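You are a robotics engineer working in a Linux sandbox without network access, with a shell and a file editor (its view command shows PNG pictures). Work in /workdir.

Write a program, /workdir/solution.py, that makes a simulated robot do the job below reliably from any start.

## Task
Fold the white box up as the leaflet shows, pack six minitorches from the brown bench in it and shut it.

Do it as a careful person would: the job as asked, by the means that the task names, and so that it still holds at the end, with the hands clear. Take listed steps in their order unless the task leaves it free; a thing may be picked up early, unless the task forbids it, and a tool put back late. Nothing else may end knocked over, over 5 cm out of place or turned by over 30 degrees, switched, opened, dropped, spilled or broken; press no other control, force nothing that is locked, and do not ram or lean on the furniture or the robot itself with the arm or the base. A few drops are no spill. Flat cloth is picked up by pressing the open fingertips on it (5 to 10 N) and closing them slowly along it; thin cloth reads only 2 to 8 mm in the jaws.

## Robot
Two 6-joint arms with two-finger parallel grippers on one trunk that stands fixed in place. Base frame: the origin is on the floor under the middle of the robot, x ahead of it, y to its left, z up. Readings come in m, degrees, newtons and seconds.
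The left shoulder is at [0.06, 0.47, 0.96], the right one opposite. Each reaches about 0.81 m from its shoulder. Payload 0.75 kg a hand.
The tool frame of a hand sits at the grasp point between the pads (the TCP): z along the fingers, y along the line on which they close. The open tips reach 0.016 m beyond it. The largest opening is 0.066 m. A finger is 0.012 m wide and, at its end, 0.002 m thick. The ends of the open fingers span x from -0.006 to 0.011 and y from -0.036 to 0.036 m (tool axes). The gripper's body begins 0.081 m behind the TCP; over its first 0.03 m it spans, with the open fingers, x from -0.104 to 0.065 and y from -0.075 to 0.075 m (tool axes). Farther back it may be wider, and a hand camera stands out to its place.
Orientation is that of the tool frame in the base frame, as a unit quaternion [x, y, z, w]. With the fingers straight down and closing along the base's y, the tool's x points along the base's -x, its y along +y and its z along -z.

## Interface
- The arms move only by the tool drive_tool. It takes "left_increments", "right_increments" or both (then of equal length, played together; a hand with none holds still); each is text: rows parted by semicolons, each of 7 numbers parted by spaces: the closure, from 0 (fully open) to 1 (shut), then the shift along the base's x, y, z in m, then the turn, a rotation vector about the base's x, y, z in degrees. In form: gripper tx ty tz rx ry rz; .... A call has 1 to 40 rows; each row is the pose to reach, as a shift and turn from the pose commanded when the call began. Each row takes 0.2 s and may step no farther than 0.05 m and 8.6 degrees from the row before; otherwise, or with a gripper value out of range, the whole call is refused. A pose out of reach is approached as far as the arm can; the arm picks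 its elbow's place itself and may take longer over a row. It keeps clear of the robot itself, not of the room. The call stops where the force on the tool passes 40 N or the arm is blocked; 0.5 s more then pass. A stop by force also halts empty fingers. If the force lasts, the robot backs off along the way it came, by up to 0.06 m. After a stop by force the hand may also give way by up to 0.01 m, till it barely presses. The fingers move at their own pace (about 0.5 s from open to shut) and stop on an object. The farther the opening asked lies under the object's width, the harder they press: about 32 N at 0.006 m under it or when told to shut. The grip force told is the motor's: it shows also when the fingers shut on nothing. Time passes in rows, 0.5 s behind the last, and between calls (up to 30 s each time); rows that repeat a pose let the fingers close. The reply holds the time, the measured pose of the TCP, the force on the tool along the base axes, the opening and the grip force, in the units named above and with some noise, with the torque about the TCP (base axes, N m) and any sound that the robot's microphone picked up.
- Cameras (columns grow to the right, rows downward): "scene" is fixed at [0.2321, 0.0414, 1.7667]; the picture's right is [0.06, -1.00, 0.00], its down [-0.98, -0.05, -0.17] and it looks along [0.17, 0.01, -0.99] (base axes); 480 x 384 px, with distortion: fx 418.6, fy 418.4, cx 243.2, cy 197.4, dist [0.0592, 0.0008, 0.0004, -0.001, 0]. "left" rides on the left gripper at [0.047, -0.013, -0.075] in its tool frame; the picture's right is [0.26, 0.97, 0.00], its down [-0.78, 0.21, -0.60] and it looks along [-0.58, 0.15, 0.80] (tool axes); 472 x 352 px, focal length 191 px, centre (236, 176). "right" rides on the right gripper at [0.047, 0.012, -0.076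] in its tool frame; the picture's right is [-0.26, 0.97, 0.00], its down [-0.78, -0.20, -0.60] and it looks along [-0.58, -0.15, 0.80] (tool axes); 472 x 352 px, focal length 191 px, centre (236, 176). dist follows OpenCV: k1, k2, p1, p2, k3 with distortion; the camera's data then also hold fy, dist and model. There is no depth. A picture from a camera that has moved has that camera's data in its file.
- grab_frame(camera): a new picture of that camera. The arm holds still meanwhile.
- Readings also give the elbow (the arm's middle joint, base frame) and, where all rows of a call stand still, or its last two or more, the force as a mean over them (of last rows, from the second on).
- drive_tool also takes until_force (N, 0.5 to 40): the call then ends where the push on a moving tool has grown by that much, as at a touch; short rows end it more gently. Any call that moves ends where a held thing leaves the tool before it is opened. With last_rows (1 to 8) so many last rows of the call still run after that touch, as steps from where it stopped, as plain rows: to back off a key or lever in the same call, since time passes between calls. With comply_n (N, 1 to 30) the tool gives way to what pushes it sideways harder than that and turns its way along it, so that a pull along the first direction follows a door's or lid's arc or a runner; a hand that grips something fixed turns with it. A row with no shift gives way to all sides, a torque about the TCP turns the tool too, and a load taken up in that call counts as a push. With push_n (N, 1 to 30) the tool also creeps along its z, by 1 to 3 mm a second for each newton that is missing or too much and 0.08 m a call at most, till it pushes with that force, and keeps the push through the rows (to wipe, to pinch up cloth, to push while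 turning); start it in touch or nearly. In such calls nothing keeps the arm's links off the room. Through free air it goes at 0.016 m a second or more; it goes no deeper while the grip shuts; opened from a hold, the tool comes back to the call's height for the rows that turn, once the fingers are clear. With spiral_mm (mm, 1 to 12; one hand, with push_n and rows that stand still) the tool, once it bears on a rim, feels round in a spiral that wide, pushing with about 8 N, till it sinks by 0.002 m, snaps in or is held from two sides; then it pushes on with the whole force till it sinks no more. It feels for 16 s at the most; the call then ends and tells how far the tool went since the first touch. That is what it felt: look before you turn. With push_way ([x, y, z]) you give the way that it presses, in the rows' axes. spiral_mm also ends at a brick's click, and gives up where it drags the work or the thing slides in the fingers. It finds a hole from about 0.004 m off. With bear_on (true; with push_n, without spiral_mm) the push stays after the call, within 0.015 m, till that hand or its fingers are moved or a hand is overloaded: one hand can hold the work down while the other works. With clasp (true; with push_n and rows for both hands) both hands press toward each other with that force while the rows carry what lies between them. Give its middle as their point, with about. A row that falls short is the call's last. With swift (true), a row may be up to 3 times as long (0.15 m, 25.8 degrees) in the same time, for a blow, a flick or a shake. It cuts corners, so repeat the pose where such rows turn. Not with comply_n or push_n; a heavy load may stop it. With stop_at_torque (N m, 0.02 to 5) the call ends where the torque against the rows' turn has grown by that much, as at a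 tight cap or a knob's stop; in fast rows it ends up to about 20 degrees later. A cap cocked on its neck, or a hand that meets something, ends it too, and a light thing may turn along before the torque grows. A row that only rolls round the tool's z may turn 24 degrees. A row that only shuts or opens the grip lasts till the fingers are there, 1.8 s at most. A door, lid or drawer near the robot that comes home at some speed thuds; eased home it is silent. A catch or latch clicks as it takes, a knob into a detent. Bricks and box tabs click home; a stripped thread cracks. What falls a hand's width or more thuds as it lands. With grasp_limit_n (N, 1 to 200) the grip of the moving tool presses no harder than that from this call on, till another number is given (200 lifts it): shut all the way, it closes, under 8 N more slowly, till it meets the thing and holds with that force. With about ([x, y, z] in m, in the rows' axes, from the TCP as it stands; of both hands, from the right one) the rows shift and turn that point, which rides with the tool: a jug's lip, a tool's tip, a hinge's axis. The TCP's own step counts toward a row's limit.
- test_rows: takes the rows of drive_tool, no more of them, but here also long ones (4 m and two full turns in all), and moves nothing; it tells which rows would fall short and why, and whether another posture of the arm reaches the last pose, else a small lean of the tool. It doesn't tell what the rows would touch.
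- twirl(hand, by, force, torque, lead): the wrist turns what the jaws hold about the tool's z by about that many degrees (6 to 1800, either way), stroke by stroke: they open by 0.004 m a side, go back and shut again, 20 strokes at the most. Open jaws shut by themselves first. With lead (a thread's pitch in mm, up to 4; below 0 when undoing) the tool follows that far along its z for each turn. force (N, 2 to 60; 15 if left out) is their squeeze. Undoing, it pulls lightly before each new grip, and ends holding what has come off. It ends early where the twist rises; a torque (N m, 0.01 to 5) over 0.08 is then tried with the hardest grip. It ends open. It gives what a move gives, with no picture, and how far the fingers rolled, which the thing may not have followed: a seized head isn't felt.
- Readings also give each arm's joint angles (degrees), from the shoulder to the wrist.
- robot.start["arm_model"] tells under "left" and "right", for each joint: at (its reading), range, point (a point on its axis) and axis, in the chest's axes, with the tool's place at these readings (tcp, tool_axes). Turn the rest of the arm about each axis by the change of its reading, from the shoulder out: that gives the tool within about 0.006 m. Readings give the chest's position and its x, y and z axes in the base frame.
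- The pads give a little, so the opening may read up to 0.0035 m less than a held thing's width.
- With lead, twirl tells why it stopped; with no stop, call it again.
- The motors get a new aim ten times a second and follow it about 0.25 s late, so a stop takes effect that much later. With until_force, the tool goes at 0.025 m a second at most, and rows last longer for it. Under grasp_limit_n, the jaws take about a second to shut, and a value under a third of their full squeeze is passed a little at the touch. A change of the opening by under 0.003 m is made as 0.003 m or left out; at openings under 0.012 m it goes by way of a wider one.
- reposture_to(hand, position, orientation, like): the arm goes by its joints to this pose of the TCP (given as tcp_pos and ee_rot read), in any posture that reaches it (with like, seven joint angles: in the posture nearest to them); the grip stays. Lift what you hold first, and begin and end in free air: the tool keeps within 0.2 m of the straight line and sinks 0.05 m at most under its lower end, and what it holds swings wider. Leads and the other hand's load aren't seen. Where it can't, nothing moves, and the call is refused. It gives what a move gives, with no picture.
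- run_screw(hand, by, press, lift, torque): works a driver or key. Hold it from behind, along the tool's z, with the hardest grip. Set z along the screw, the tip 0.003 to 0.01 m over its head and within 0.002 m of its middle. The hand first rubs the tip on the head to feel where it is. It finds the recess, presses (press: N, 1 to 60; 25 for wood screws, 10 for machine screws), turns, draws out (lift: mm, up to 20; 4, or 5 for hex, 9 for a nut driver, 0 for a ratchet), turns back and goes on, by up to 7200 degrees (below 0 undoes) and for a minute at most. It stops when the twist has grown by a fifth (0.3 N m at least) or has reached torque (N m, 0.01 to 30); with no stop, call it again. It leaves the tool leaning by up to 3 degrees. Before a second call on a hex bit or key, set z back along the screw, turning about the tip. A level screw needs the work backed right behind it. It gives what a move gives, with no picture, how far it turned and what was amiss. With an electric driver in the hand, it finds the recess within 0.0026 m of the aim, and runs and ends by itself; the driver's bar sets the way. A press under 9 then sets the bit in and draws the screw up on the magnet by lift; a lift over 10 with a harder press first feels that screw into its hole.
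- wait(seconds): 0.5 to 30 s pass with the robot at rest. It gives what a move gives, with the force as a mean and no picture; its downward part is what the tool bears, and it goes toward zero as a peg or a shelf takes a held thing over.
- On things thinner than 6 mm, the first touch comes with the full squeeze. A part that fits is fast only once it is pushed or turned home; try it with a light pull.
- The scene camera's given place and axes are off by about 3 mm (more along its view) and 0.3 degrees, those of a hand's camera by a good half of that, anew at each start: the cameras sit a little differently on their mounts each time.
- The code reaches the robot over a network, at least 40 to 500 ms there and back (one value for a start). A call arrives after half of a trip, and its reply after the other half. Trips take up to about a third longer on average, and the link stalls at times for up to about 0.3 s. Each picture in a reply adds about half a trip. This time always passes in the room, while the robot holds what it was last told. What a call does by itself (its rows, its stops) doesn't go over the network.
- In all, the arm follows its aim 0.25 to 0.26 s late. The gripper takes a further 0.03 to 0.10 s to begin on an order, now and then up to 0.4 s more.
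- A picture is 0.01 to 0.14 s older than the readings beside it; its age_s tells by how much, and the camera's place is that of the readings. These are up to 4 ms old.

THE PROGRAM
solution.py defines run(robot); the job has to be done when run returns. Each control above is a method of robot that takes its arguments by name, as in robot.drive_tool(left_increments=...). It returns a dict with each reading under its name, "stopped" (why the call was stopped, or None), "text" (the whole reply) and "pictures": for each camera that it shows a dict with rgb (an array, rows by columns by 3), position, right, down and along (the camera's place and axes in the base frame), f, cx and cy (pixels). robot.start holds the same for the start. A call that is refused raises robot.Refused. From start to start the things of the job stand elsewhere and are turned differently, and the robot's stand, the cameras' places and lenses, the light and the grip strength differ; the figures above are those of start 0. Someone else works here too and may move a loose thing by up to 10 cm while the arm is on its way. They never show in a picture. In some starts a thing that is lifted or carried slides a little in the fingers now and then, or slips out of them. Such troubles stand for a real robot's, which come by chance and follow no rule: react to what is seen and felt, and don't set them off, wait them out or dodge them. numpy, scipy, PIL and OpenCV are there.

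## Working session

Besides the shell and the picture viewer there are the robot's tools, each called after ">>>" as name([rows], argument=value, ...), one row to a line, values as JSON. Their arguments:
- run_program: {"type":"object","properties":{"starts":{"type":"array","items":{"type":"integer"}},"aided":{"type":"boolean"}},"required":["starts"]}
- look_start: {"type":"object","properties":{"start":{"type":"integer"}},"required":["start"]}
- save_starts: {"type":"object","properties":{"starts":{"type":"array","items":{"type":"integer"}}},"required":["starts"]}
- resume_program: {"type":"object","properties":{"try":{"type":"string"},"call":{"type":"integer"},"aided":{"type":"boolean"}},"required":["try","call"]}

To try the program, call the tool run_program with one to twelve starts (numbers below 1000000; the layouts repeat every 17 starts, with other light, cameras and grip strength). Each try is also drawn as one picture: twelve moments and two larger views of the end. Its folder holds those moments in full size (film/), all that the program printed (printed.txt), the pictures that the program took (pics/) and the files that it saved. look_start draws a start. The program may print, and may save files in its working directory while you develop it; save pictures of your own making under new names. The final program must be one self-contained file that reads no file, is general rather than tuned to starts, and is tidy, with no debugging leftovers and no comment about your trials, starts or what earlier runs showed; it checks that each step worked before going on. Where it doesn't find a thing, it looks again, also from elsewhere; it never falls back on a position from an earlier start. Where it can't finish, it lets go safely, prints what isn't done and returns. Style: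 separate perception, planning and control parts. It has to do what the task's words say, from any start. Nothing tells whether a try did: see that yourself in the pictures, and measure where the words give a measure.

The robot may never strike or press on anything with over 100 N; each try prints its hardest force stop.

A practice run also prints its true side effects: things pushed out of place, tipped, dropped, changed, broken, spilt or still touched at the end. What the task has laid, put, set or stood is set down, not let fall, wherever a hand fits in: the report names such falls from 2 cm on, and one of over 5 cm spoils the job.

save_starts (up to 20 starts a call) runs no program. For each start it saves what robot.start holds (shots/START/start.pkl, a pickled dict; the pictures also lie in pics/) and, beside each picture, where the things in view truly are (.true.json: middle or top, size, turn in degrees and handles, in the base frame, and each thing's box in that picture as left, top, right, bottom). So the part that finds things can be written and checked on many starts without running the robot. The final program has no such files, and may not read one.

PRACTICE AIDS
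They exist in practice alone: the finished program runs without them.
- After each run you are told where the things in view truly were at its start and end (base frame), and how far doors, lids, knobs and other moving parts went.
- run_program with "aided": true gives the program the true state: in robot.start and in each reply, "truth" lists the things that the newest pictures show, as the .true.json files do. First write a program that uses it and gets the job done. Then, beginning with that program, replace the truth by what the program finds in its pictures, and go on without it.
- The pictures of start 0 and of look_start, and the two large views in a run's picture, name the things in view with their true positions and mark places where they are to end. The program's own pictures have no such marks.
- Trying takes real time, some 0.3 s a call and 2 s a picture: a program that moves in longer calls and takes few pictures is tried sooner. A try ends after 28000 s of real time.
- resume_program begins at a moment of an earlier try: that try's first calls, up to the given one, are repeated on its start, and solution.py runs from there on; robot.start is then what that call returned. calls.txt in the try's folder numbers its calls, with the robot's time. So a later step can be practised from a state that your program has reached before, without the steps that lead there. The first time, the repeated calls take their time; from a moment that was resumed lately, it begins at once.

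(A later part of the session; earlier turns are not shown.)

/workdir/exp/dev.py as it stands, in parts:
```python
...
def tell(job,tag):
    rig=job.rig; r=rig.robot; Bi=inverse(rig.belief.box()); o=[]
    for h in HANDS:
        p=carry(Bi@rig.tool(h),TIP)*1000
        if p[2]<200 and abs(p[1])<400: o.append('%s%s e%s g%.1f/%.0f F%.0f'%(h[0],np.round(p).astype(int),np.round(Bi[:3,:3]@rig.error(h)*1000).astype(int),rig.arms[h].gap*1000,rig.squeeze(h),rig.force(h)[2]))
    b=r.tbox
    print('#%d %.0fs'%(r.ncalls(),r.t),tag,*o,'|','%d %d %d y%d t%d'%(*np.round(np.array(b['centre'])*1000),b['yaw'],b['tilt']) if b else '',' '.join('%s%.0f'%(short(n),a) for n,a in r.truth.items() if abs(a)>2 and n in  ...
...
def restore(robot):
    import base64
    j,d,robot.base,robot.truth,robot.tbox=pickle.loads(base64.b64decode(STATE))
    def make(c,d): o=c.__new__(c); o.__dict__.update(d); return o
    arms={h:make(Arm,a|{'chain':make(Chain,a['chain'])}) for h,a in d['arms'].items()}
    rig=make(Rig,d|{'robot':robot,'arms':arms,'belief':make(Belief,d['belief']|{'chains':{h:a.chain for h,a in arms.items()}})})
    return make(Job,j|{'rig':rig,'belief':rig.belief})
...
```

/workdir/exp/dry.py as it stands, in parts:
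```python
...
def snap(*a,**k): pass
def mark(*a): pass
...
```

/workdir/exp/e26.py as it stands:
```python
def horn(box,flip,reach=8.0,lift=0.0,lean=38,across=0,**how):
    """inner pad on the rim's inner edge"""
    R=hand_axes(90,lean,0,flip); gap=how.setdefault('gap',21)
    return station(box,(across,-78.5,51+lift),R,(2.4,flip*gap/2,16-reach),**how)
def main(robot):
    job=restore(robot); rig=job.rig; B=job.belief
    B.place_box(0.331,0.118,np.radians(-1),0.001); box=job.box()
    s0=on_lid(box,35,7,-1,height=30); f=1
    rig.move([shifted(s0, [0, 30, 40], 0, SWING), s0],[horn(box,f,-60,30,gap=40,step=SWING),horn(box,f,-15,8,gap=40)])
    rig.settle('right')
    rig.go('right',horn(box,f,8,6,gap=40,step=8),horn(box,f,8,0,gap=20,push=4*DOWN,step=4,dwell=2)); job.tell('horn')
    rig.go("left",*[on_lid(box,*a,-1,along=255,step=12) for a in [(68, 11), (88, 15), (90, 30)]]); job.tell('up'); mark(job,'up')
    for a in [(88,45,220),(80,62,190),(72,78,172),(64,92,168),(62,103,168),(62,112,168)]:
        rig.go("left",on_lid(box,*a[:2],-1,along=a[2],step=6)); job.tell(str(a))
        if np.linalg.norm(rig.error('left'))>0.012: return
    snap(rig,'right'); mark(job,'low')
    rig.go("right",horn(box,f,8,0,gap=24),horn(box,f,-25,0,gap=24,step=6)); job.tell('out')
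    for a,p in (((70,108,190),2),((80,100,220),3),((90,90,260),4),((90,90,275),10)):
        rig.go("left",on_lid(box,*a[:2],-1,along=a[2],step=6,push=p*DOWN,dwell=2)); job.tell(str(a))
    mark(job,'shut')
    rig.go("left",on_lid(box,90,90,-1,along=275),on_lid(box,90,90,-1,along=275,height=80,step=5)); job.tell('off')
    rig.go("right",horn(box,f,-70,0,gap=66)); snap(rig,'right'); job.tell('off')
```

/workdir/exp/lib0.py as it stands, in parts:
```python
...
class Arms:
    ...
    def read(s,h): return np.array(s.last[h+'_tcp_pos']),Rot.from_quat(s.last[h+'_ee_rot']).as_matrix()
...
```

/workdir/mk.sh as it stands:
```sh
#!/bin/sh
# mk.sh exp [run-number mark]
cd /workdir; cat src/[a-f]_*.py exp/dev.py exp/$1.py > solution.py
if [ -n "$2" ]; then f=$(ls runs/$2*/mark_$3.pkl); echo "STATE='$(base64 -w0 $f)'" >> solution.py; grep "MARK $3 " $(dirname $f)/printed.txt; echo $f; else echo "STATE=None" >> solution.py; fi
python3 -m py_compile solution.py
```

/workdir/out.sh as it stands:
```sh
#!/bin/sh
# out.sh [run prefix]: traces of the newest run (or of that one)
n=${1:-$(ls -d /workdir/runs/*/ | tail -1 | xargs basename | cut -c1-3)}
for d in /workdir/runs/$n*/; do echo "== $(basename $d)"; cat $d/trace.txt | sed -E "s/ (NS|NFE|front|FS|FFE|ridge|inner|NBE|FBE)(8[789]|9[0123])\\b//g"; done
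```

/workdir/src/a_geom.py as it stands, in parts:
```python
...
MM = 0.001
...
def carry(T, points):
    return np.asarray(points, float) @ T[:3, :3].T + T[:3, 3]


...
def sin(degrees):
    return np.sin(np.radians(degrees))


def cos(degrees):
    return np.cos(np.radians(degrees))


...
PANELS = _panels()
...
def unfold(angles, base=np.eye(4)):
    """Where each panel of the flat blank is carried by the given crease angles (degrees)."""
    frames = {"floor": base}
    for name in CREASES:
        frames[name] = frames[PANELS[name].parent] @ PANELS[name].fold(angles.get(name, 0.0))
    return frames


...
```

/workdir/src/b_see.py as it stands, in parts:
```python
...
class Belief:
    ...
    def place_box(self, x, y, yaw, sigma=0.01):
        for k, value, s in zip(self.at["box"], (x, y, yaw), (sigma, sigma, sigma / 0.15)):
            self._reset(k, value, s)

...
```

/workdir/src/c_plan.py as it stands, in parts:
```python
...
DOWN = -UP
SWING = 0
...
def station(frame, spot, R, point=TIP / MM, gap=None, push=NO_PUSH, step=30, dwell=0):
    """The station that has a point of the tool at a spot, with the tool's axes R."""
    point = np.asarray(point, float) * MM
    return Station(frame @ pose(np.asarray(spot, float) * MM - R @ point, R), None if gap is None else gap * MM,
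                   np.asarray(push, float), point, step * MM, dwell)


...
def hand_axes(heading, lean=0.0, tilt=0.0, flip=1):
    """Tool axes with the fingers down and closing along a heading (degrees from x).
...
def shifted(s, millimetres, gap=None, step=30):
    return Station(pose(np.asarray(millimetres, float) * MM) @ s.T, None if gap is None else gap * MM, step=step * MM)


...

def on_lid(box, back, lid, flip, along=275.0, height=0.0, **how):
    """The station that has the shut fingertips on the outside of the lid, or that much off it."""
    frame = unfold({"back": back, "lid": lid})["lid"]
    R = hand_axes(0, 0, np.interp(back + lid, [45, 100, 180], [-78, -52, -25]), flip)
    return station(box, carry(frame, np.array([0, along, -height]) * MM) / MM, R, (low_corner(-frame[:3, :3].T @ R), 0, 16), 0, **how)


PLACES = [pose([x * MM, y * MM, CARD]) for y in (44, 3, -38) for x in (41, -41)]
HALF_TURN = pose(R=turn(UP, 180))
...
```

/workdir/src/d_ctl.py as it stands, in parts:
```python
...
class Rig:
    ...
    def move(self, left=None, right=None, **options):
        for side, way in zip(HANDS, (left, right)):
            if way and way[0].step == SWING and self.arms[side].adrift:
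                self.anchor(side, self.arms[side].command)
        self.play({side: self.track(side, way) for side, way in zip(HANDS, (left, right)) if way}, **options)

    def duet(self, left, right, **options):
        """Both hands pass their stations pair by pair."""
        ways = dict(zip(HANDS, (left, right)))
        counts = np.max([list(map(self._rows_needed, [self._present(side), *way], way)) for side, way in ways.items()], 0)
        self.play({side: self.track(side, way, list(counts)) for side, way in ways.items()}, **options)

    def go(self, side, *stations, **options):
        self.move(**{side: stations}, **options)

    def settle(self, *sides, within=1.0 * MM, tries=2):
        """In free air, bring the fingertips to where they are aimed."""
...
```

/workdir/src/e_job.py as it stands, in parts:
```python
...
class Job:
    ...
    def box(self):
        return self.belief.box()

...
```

```bash
cd /workdir; ./out.sh
```

```text
== 054_start0
#277 792s horn l[  1 253  93] e[ 1  1 -2] g0.0/25 F5 r[ -1 -83  35] e[-1 -2 -4] g20.2/2 F6 | 331 115 741 y-1 t0 flap69 lid7 FW90
#278 797s up l[  0  34 151] e[0 3 0] g0.0/25 F0 r[ -1 -83  34] e[-1 -1 -4] g20.2/2 F6 | 331 115 741 y-1 t0 NW89 flap69 lid28 FW90
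MARK up 278
#279 799s (88, 45, 220) l[  1  37 112] e[1 2 2] g0.0/25 F5 r[ -1 -83  34] e[-1 -1 -4] g20.2/2 F6 | 331 115 741 y-1 t0 back90 NW89 flap69 lid39 FW90
#280 800s (80, 62, 190) l[ 1 52 86] e[1 0 3] g0.0/25 F6 r[ -1 -83  34] e[-1 -1 -4] g20.2/2 F3 | 331 116 741 y-1 t0 back90 lid44 FW90
#281 802s (72, 78, 172) l[ 2 64 74] e[ 2 -2  4] g0.0/25 F5 r[ -1 -82  34] e[-1 -1 -4] g20.2/3 F5 | 331 116 741 y-1 t0 back90 lid45 FW90
#282 803s (64, 92, 168) l[ 3 72 66] e[ 3 -1  4] g0.0/25 F6 r[ -1 -82  34] e[-1 -1 -4] g20.2/3 F6 | 331 116 741 y-1 t0 back90 flap68 lid46
#283 804s (62, 103, 168) l[ 3 73 60] e[3 0 4] g0.0/25 F6 r[ -1 -82  34] e[-1 -1 -4] g20.2/2 F6 | 331 116 741 y-1 t0 back90 flap68 lid54
#284 805s (62, 112, 168) l[ 3 72 58] e[3 0 7] g0.0/25 F17 r[ -1 -82  34] e[-1 -1 -5] g20.2/2 F4 | 331 116 741 y-1 t0 back91 flap68 lid61
MARK low 285
#286 807s out l[ 4 71 58] e[ 4 -1  7] g0.0/25 F12 r[   0 -103   64] e[0 1 1] g24.1/0 F-8 | 332 115 741 y-1 t0 back91 flap52 lid63
#287 809s (70, 108, 190) l[11 50 60] e[11  7  7] g0.0/25 F15 r[   4 -107   63] e[ 4 -3  0] g23.8/0 F-6 | 337 94 741 y-2 t0 back91 flap83 lid58
#288 812s (80, 100, 220) l[14 13 61] e[14  8  9] g0.0/25 F15 r[   4 -107   63] e[ 4 -4 -1] g23.8/0 F-7 | 338 56 741 y-4 t0 NBE94 back91 flap134 lid54 FBE94
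   #289 SAYS ['stopped in row 11 (left hand): the force on the tool passed its limit at 40 N (the readings are from after the']
TROUBLE a move was cut short (stopped in row 11 (left hand): the force on the tool passed its limit at 40 N (the readings are from after the stop); the commanded pose is now the measured one)
```

```bash
cd /workdir; python3 - <<'E'
s=open('src/c_plan.py').read()
a=s.index('def on_lid('); b=s.index('PLACES = ')
s=s[:a]+'''def on_lid(box, back, lid, flip, along=120.0, height=0.0, gap=0, **how):
    """The leading fingertip is on the outside of the lid, along from its crease, or that much off it."""
    frame = unfold({"back": back, "lid": lid})["lid"]
    lean = np.interp(back + lid, [45, 100, 140, 161, 180], [-76, -54, -42, -30, -14])
    spot = carry(frame, PANELS["lid"].hinge * [1, 1, 0] + np.array([0, along, -height]) * MM) / MM
    return station(box, spot, hand_axes(90, lean, 0, flip), (2.4, -flip * (gap / 2 + 1.2), 16), gap, **how)


def astride_lid(box, lid, flip, slack=0.0, **how):
    """The leading fingertip is on the lid, the other one behind the upright back wall."""
    lean = np.interp(90 + lid, [140, 161, 180], [42, 30, 14])
    return on_lid(box, 90, lid, flip, 50, gap=(50 * sin(lid) + 1.35 * cos(lid) + 0.2 + slack) / cos(lean), **how)


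def before_flap(box, y, z, flip, **how):
    """The shut fingertips point at the flap from the front."""
    R = hand_axes(0, 0, 45, flip)
    return station(box, (0, y, z), R, (2.4 - 5 * np.sign(R[2, 0]) * -1, 0, 16), 0, **how)


'''+s[b:]
open('src/c_plan.py','w').write(s)
s=open('exp/e26.py').read()
a=s.index("def main(")
s=s[s.index('def horn'):a]+'''def main(robot):
    job=restore(robot); rig=job.rig; B=job.belief
    B.place_box(0.331,0.118,np.radians(-1),0.001); box=job.box(); L=-1
    s0=on_lid(box,35,7,L,height=30); f=1
    rig.move([shifted(s0, [0, 30, 40], 0, SWING), s0],[horn(box,f,-60,30,gap=40,step=SWING),horn(box,f,-15,8,gap=40)])
    rig.go('right',horn(box,f,8,6,gap=40,step=8),horn(box,f,8,0,gap=20,push=4*DOWN,step=4,dwell=2)); job.tell('horn')
    rig.go("left",*[on_lid(box,*a,L,along=d,step=12) for a,d in [((68, 11),120), ((88, 15),110), ((90, 30),80),((90,45),52)]],astride_lid(box,50,L,12)); job.tell('up')
    rig.go("right",horn(box,f,8,0,gap=30),horn(box,f,-45,5,gap=30,step=12),before_flap(box,-120,80,1)); job.tell('out'); mark(job,'up')
    rig.move([astride_lid(box,71,L,6,step=4),astride_lid(box,71,L,0,step=4,dwell=2)],[before_flap(box,-100,80,1)]); job.tell('low')
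    rig.settle('right'); snap(rig,'right')
    rig.go('right',before_flap(box,-80,79,1,step=6),before_flap(box,-64,77,1,step=4,dwell=2)); job.tell('pushed')
    rig.duet([astride_lid(box,78,L,step=2)],[before_flap(box,-70,64,1,step=4)]); job.tell('78')
    rig.duet([astride_lid(box,83,L,step=2)],[before_flap(box,-76,60,1,step=4)]); job.tell('83')
    rig.go('right',before_flap(box,-110,75,1,step=10)); job.tell('away'); mark(job,'in')
    for a,p in ((90,0),(90,6),(90,14)):
        rig.go("left",astride_lid(box,a,L,step=2,push=p*DOWN,dwell=3)); job.tell(str(a))
    mark(job,'shut')
    rig.go("left",astride_lid(box,90,L),astride_lid(box,90,L,8),astride_lid(box,90,L,8,height=60,step=3)); job.tell('off')
    rig.go("right",horn(box,f,-70,0,gap=66)); snap(rig,'right'); job.tell('off')
'''
open('exp/e26.py','w').write(s)
E
./mk.sh e26 051 packed; python3 exp/dry.py | grep -E "BIG|CLEAR|Error|Trouble|time|left"
```

```text
MARK packed 273
runs/051_start0/mark_packed.pkl
   left 33 rows to [335. 354. 825.] q [-18.  36. 130.  68.  82. 100.]
   left 31 rows to [332. 194. 799.] q [ 26.  20. 131.  79.  39. 133.]
   left 8 rows to [332. 183. 793.] q [ 33.  19. 125.  56.  32. 161.]Traceback (most recent call last):
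  File "/workdir/exp/dry.py", line 29, in <module>
    main(R()); print('time %.0f s'%(dry_play.rows*0.2))
    ~~~~^^^^^
  File "<string>", line 1761, in main
  File "<string>", line 1224, in duet
  File "<string>", line 1185, in track
  File "<string>", line 1173, in _line
  File "<string>", line 1153, in solve
Trouble: the left hand cannot reach [0.3 0.2 0.8]
```

>>> resume_program(try="051_start0", call=273, aided=true)

```text
start 0: the program ran to its end; ended at 810 s after 8 calls; force stops 0; side effects: sample box lid is still touched; sample box flap is still touched; picture: runs/055_start0/film.png
truly, at the start (base frame, m): white box middle [0.453, 0.084, 0.741], turned 4.0 degrees; minitorch middle [0.413, -0.22, 0.749], turned 10.0 degrees; white box inside top [0.453, 0.086, 0.743], turned 4.0 degrees; minitorch middle [0.619, -0.194, 0.749], turned 16.0 degrees; minitorch middle [0.356, -0.164, 0.749], turned -7.0 degrees; minitorch middle [0.314, -0.24, 0.749], turned 4.0 degrees; minitorch middle [0.605, -0.136, 0.749], turned -3.0 degrees; minitorch middle [0.457, -0.165, 0.749], turned -4.0 degrees; white box left side middle [0.328, 0.075, 0.741], turned to 0.0 degrees (shut 90.0, open 0.0); white box left back ear middle [0.32, 0.184, 0.741], turned to 0.0 degrees (shut 90.0, open 0.0); white box left front ear middle [0.336, -0.038, 0.741], turned to -0.0 degrees (shut 90.0, open 0.0); white box back wall middle [0.445, 0.194, 0.741], turned to -0.0 degrees (shut 90.0, open 0.0); white box front wall middle [0.462, -0.026, 0.741], turned to -0.0 degrees (shut 90.0, open 0.0); white box left lid wing middle [0.321, 0.294, 0.741], turned to 0.0 degrees (shut 90.0, open 0.0); white box wall top middle [0.464, -0.054, 0.741],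 turned to -0.0 degrees (shut 90.0, open 0.0); white box inner wall middle [0.466, -0.081, 0.741], turned to -0.0 degrees (shut 90.0, open 0.0)
truly, at the end (base frame, m): white box middle [0.334, 0.107, 0.741], turned 0.0 degrees; minitorch middle [0.388, 0.161, 0.752], turned 1.0 degrees; minitorch middle [0.299, 0.152, 0.752], turned 0.0 degrees; minitorch middle [0.383, 0.117, 0.752], turned 0.0 degrees; minitorch middle [0.382, 0.074, 0.752], turned 0.0 degrees; minitorch middle [0.302, 0.071, 0.752], turned -3.0 degrees; white box wall top middle [0.333, 0.023, 0.79], turned to 86.3 degrees (shut 90.0, open 0.0); white box lid flap middle [0.333, 0.045, 0.856], turned to 96.9 degrees (shut 90.0, open 0.0); white box back wall middle [0.334, 0.193, 0.766], turned to 90.5 degrees (shut 90.0, open 0.0); white box inner wall middle [0.333, 0.027, 0.766], turned to 92.8 degrees (shut 90.0, open 0.0); white box front wall middle [0.333, 0.02, 0.766], turned to 89.4 degrees (shut 90.0, open 0.0); white box lid middle [0.334, 0.123, 0.832], turned to 58.3 degrees (shut 90.0, open 0.0); white box right back ear middle [0.409, 0.189, 0.766], turned to 90.4 degrees (shut 90.0, open 0.0); white box left back ear middle [0.259, 0.19, 0.766], turned to 90.7 degrees (shut 90.0, open 0.0); white box left lid wing middle [0.236, 0.111, 0.817], turned to 88.5 degrees (shut 90.0, open 0.0); white box left side middle [0.232, 0.107, 0.766], turned to 89.0 degrees (shut 90.0, open 0.0)
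truly, parts that move: white box left side turns from 90 (shut) to 0 (open) degrees: 0 at the start, 0 to 89.1 on the way, 89 at the end; white box left back ear turns from 90 (shut) to 0 (open) degrees: 0 at the start, 0 to 90.7 on the way, 90.7 at the end; white box left front ear turns from 90 (shut) to 0 (open) degrees: -0 at the start, -0 to -0 on the way, -0 at the end; white box back wall turns from 90 (shut) to 0 (open) degrees: -0 at the start, -0 to 90.5 on the way, 90.5 at the end; white box front wall turns from 90 (shut) to 0 (open) degrees: -0 at the start, -0 to 89.4 on the way, 89.4 at the end; white box left lid wing turns from 90 (shut) to 0 (open) degrees: 0 at the start, 0 to 88.6 on the way, 88.5 at the end; white box wall top turns from 90 (shut) to 0 (open) degrees: -0 at the start, -0 to 86.6 on the way, 86.3 at the end; white box inner wall turns from 90 (shut) to 0 (open) degrees: -0 at the start, -0 to 92.8 on the way, 92.8 at the end
MARK up 277
TROUBLE the left hand cannot reach [0.3 0.2 0.8]
```

```bash
cd /workdir; ./out.sh
```

```text
== 055_start0
#275 792s horn l[  2 238  85] e[2 1 0] g0.0/25 F4 r[ -1 -84  35] e[-1 -2 -4] g20.2/1 F6 | 331 115 741 y-1 t0 NW89 flap69 lid7 FW90
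#276 799s up l[ 2 73 63] e[ 2 -2  4] g66.1/0 F7 r[ -1 -84  34] e[-1 -2 -5] g20.4/2 F4 | 332 114 741 y-1 t0 back90 ridge86 flap68 lid45
#277 804s out l[ 2 74 62] e[ 2 -2  3] g66.1/0 F6 r[   1 -123   78] e[1 0 1] g0.0/25 F-6 | 332 114 741 y-1 t0 back90 ridge86 flap68 lid45
MARK up 277
#278 806s low l[ 4 67 56] e[4 2 3] g54.9/0 F-2 r[  -1 -104   77] e[-1  0  1] g0.0/25 F2 | 333 109 741 y0 t0 back90 ridge86 flap68 lid62
#281 810s pushed l[ 5 66 58] e[5 1 5] g54.6/0 F-1 r[  2 -71  71] e[ 2 -4 -3] g0.0/25 F2 | 334 107 741 y0 t0 back90 ridge86 flap97 lid58
TROUBLE the left hand cannot reach [0.3 0.2 0.8]
```

```bash
cd /workdir && ls && wc -l src/*.py exp/dev.py exp/e26.py && cat mk.sh out.sh && cat src/a_geom.py
```

```text
__pycache__
exp
mk.sh
mont.py
out.sh
pics
runs
shots
solution.py
src
start0
v
  336 src/a_geom.py
  415 src/b_see.py
  275 src/c_plan.py
  211 src/d_ctl.py
  437 src/e_job.py
   71 exp/dev.py
   23 exp/e26.py
 1768 total
#!/bin/sh
# mk.sh exp [run-number mark]
cd /workdir; cat src/[a-f]_*.py exp/dev.py exp/$1.py > solution.py
if [ -n "$2" ]; then f=$(ls runs/$2*/mark_$3.pkl); echo "STATE='$(base64 -w0 $f)'" >> solution.py; grep "MARK $3 " $(dirname $f)/printed.txt; echo $f; else echo "STATE=None" >> solution.py; fi
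python3 -m py_compile solution.py
#!/bin/sh
# out.sh [run prefix]: traces of the newest run (or of that one)
n=${1:-$(ls -d /workdir/runs/*/ | tail -1 | xargs basename | cut -c1-3)}
for d in /workdir/runs/$n*/; do echo "== $(basename $d)"; cat $d/trace.txt | sed -E "s/ (NS|NFE|front|FS|FFE|ridge|inner|NBE|FBE)(8[789]|9[0123])\\b//g"; done
import functools
import itertools
import re

import cv2
import numpy as np
from scipy.ndimage import map_coordinates
from scipy.spatial import ConvexHull
from scipy.spatial.transform import Rotation

MM = 0.001
HANDS = ("left", "right")
BENCH = 0.74
UP = np.array([0.0, 0.0, 1.0])


class Trouble(Exception):
    """A step that could not be brought about."""


# ======================================================================================
# Geometry (poses are 4 x 4 matrices, in metres)
# ======================================================================================

def unit(v):
    v = np.asarray(v, float)
    return v / np.linalg.norm(v)


def cross(a, b):
    return np.array([a[1] * b[2] - a[2] * b[1], a[2] * b[0] - a[0] * b[2], a[0] * b[1] - a[1] * b[0]])


def spin(rotvec):
    return cv2.Rodrigues(np.asarray(rotvec, float))[0]


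def turn(axis, degrees):
    return spin(unit(axis) * np.radians(degrees))


def rotvec(R):
    return Rotation.from_matrix(R).as_rotvec()


def pose(p=(0, 0, 0), R=None):
    T = np.eye(4)
    T[:3, 3] = p
    if R is not None:
        T[:3, :3] = R
    return T


def inverse(T):
    return pose(-T[:3, :3].T @ T[:3, 3], T[:3, :3].T)


def carry(T, points):
    return np.asarray(points, float) @ T[:3, :3].T + T[:3, 3]


def nudge(six):
    """The pose of a small shift (first three) and turn (last three)."""
    return pose(six[:3], spin(six[3:]))


def blend(A, B, share):
    R = spin(rotvec(B[:3, :3] @ A[:3, :3].T) * share) @ A[:3, :3]
    return pose(A[:3, 3] + share * (B[:3, 3] - A[:3, 3]), R)


def axes(z, y):
    """Tool axes from the way the fingers point and, roughly, the line they close on."""
    z = unit(z)
    y = unit(np.asarray(y, float) - z * np.dot(y, z))
    return np.column_stack([cross(y, z), y, z])


def angle_between(A, B):
    return np.degrees(np.arccos(np.clip((np.trace(B[:3, :3] @ A[:3, :3].T) - 1) / 2, -1, 1)))


def sin(degrees):
    return np.sin(np.radians(degrees))


def cos(degrees):
    return np.cos(np.radians(degrees))


def wrap(radians):
    return (radians + np.pi) % (2 * np.pi) - np.pi


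class Solid:
    """A convex body, kept as its corners and the planes that bound it."""

    def __init__(self, corners):
        self.corners = np.asarray(corners, float)
        hull = ConvexHull(self.corners)
        self.planes = np.unique(hull.equations.round(7), axis=0)
        self.edges = {tuple(sorted(set(hull.simplices[i]) & set(hull.simplices[j])))
                      for i, around in enumerate(hull.neighbors) for j in around
                      if hull.equations[i, :3] @ hull.equations[j, :3] < 0.999}

    @functools.cache
    def skin(self, spacing):
        """Points along its edges."""
        ends = [self.corners[list(edge)] for edge in self.edges]
        return np.concatenate([np.linspace(a, b, int(np.linalg.norm(b - a) / spacing) + 2) for a, b in ends])

    def hit(self, origins, rays):
        """How far each ray goes till it enters; infinite where it passes by."""
        slope = np.atleast_2d(rays) @ self.planes[:, :3].T
        slope[np.abs(slope) < 1e-9] = 1e-9
        reach = -(origins @ self.planes[:, :3].T + self.planes[:, 3]) / slope
        enter = np.where(slope < 0, reach, -np.inf).max(1)
        leave = np.where(slope > 0, reach, np.inf).min(1)
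        return np.where((enter < leave) & (leave > 0), enter, np.inf)

    def distance(self, points):
        """A lower bound of the distance to each point; below zero inside."""
        return (points @ self.planes[:, :3].T + self.planes[:, 3]).max(-1)


# ======================================================================================
# Model of the arms
# ======================================================================================

JOINT_LOW = np.radians([-175, -104, 2, -175, -105, -175])
JOINT_HIGH = np.radians([175, 70, 178, 175, 126, 175])


def _about_y(a):
    c, s = np.cos(a), np.sin(a)
    return np.array([[c, 0, s], [0, 1, 0], [-s, 0, c]])


def _about_z(a):
    c, s = np.cos(a), np.sin(a)
    return np.array([[c, -s, 0], [s, c, 0], [0, 0, 1]])


class Chain:
    """Kinematics of one arm: shoulder, elbow and a spherical wrist."""

    UPPER = np.array([0.0598, 0.0, 0.3])
    FORE, HAND = 0.2996, 0.1997

    def __init__(self, side, start):
        self.sign = -1.0 if side == "left" else 1.0
        self.shoulder = np.array(start["arm_model"][side]["point"][1]) + np.array(start["chest position"])

    def links(self, q):
        """The tool's pose, the elbow, the wrist and the six joint axes."""
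        upper = _about_z(self.sign * q[0]) @ _about_y(q[1])
        fore = upper @ _about_y(q[2])
        pitch = fore @ _about_z(self.sign * q[3]) @ _about_y(q[4])
        elbow = self.shoulder + upper @ self.UPPER
        wrist = elbow + fore[:, 2] * self.FORE
        tool = pose(wrist + pitch[:, 2] * self.HAND, pitch @ _about_z(self.sign * q[5]))
        lines = np.array([self.sign * UP, upper[:, 1], upper[:, 1], self.sign * fore[:, 2], pitch[:, 1],
                          self.sign * pitch[:, 2]])
        return tool, elbow, wrist, lines

    def tool(self, q):
        return self.links(q)[0]

    def jacobian(self, q):
        tool, elbow, wrist, lines = self.links(q)
        pivots = np.array([self.shoulder, self.shoulder, elbow, wrist, wrist, wrist])
        return np.vstack([np.cross(lines, tool[:3, 3] - pivots).T, lines.T])

    def levers(self, q):
        """For each joint, the lever arms of weights at the elbow, the wrist and the tool."""
        tool, elbow, wrist, lines = self.links(q)
        pivots = np.array([self.shoulder, self.shoulder, elbow, wrist, wrist, wrist])
        out = np.array([-np.cross(lines, p - pivots)[:, 2] for p in (elbow, wrist, tool[:3, 3])]).T
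        out[2:, 0] = 0
        return out

    def joints(self, T):
        """Joint angles for a pose, with the elbow up and the wrist bent down; None if too far."""
        w = T[:3, 3] - T[:3, 2] * self.HAND - self.shoulder
        span, upper, offset = np.linalg.norm(w), np.linalg.norm(self.UPPER), np.arctan2(self.UPPER[0], self.UPPER[2])
        if not 0.08 < span < upper + self.FORE - 1e-4:
            return None
        swing = np.arctan2(w[1], w[0])
        lift = np.arctan2(np.hypot(w[0], w[1]), w[2]) - offset
        lift -= np.arccos((upper ** 2 + span ** 2 - self.FORE ** 2) / (2 * upper * span))
        bend = np.pi + offset - np.arccos((upper ** 2 + self.FORE ** 2 - span ** 2) / (2 * upper * self.FORE))
        M = (_about_z(swing) @ _about_y(lift + bend)).T @ T[:3, :3]
        return np.array([self.sign * swing, lift, bend, self.sign * np.arctan2(M[1, 2], M[0, 2]),
                         np.arccos(np.clip(M[2, 2], -1, 1)), self.sign * np.arctan2(M[2, 1], -M[2, 0])])


def joint_room(q):
    """How far joint angles are from their limits, the stretched arm and the straight wrist (radians); below zero if too near."""
    if q is None:
        return -1.0
    return min((q - JOINT_LOW - 0.05).min(), (JOINT_HIGH - 0.02 - q).min(), (q[2] - 0.35) / 3, q[4] - 0.1)


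def read_pose(reply, side):
    return pose(reply[side + "_tcp_pos"], Rotation.from_quat(reply[side + "_ee_rot"]).as_matrix())


def read_joints(chain, reply, side):
    """The joint angles of a reply, sharpened by the finer reading of the tool's pose."""
    q = np.radians(np.delete(reply[side + "_joint angles"], 2))
    tool, read = chain.tool(q), read_pose(reply, side)
    weight = 1 / np.array([0.1 * MM] * 3 + [0.0007] * 3)
    misfit = np.r_[read[:3, 3] - tool[:3, 3], rotvec(read[:3, :3] @ tool[:3, :3].T)] * weight
    J = chain.jacobian(q) * weight[:, None]
    return q + np.linalg.solve(J.T @ J + np.eye(6) / 0.0005 ** 2, J.T @ misfit)


OPEN_GAP = 0.066
FINGER = np.array([(x, y, z) for z, xs, ys in ((16, (-2.6, 7.4), (0.2, 2.2)), (-36, (-21, 19), (5, 23)),
                                               (-55, (-27, 30), (7, 26)), (-81, (-20, 26), (7, 26)))
                   for x in xs for y in ys]) * MM
TIP = np.array([2.4, 0, 16]) * MM


def finger_corners(gap, sign):
    return (FINGER + [0, gap / 2, 0]) * [1, sign, 1]


def _block(xs, ys, zs):
    return Solid(np.array([(x, y, z) for x in xs for y in ys for z in zs]) * MM)


FINGERS = {sign: Solid(finger_corners(0, sign)) for sign in (1, -1)}
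RAIL = _block((-26, 30), (-77, 77), (-112, -79))
MOTOR = _block((-30, 30), (-30, 30), (-215, -112))
BULGE = _block((-106, -30), (-25, 25), (-150, -92))
CAMERA = _block((40, 68), (-28, 28), (-105, -72))
FOREARM = _block((-28, 28), (-28, 28), (-20, 320))


TRUNK_FRONT, TRUNK_TOP = 0.171, 0.866


def hand_bodies(tool, gap):
    fingers = [(FINGERS[sign], tool @ pose([0, sign * gap / 2, 0])) for sign in (1, -1)]
    return fingers + [(solid, tool) for solid in (RAIL, MOTOR, BULGE, CAMERA)]


def arm_bodies(chain, q, tool, gap):
    _, elbow, wrist, lines = chain.links(q)
    return hand_bodies(tool, gap) + [(FOREARM, pose(elbow, axes(wrist - elbow, lines[2]))),
                                     (FOREARM, pose(chain.shoulder, axes(elbow - chain.shoulder, lines[2])))]


# ======================================================================================
# Model of the box (its frame: the middle of the floor at bench level, x across the floor's
# long side and away from the robot, y toward the lid)
# ======================================================================================

CARD = 2.7 * MM


class Panel:
    def __init__(self, parent, hinge, outward, outline):
        self.parent = parent
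        self.hinge = np.array([hinge[0] * MM, hinge[1] * MM, CARD / 2])
        self.outward = np.array([*outward, 0.0])
        self.axis = cross(self.outward, UP)
        self.outline = np.array(outline) * MM
        self.solid = Solid([(*p, z) for p in self.outline for z in (0, CARD)])
        points, along = [], []
        for a, b in zip(self.outline, np.roll(self.outline, -1, 0)):
            count = int(np.linalg.norm(b - a) / (4.5 * MM))
            for k in range(count if count > 1 else 0):
                for z in (0, CARD):
                    points.append([*(a + (b - a) * (k + 0.75) / (count + 0.5)), z])
                    along.append([*unit(b - a), 0])
        self.rim, self.rim_along = np.array(points), np.array(along)

    def fold(self, degrees):
        R = turn(self.axis, degrees)
        return pose(self.hinge - R @ self.hinge, R)


def _panels():
    def across(*half):
        return list(half) + [(-x, y) for x, y in half[::-1]]

    panels = {
        "floor": Panel(None, (0, 0), (0, 1), across((101.5, -86.5), (101.5, 86.5))),
        "front": Panel("floor", (0, -86.5), (0, -1), across((102.5, -134.7), (102.5, -86.5))),
        "ridge": Panel("front", (0, -134.7), (0, -1), across((99, -141.4), (99, -134.7))),
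        "inner": Panel("ridge", (0, -141.4), (0, -1), across((96, -189), (99, -141.4))),
        "back": Panel("floor", (0, 86.5), (0, 1), across((101.5, 86.5), (101.5, 134.7))),
        "lid": Panel("back", (0, 134.7), (0, 1), across((97.5, 134.7), (97.5, 298))),
        "flap": Panel("lid", (0, 298), (0, 1), across((92, 298), (80, 336))),
    }
    for name, s in (("near", -1), ("far", 1)):
        def sided(*outline):
            return [(s * x, y) for x, y in outline]

        panels[name + " side"] = Panel("floor", (s * 101.5, 0), (s, 0),
                                       sided((101.5, -83), (149.6, -83), (149.6, 83), (101.5, 83)))
        panels[name + " front ear"] = Panel(name + " side", (0, -83), (0, -1),
                                            sided((104, -83), (148, -83), (148, -124), (138, -144), (104, -144)))
        panels[name + " back ear"] = Panel(name + " side", (0, 83), (0, 1),
                                           sided((104, 83), (147, 83), (147, 119), (138, 137.5), (104, 137.5)))
        panels[name + " wing"] = Panel("lid", (s * 97.3, 0), (s, 0),
                                       sided((97.3, 290.5), (137, 275), (137, 182), (127.5, 163), (114, 147),
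                                             (97.3, 138.5)))
    return panels


PANELS = _panels()
CREASES = [name for name in PANELS if name != "floor"]
SLOTS = [np.array([(s * 38, -81, 1.35), (s * 74, -81, 1.35)]) * MM for s in (-1, 1)]


def unfold(angles, base=np.eye(4)):
    """Where each panel of the flat blank is carried by the given crease angles (degrees)."""
    frames = {"floor": base}
    for name in CREASES:
        frames[name] = frames[PANELS[name].parent] @ PANELS[name].fold(angles.get(name, 0.0))
    return frames


TORCH = Solid(np.array([(sx * x, sy * y, z) for x, y, z in ((37, 11, 3), (33, 15, 3), (37, 11, 16), (33, 15, 16), (33, 11, 0), (33, 11, 19))
                        for sx in (1, -1) for sy in (1, -1)]) * MM)


def lying(x, y, yaw, level=BENCH):
    return pose([x, y, level], _about_z(yaw))


def heading(T):
    return np.arctan2(T[1, 0], T[0, 0])
```

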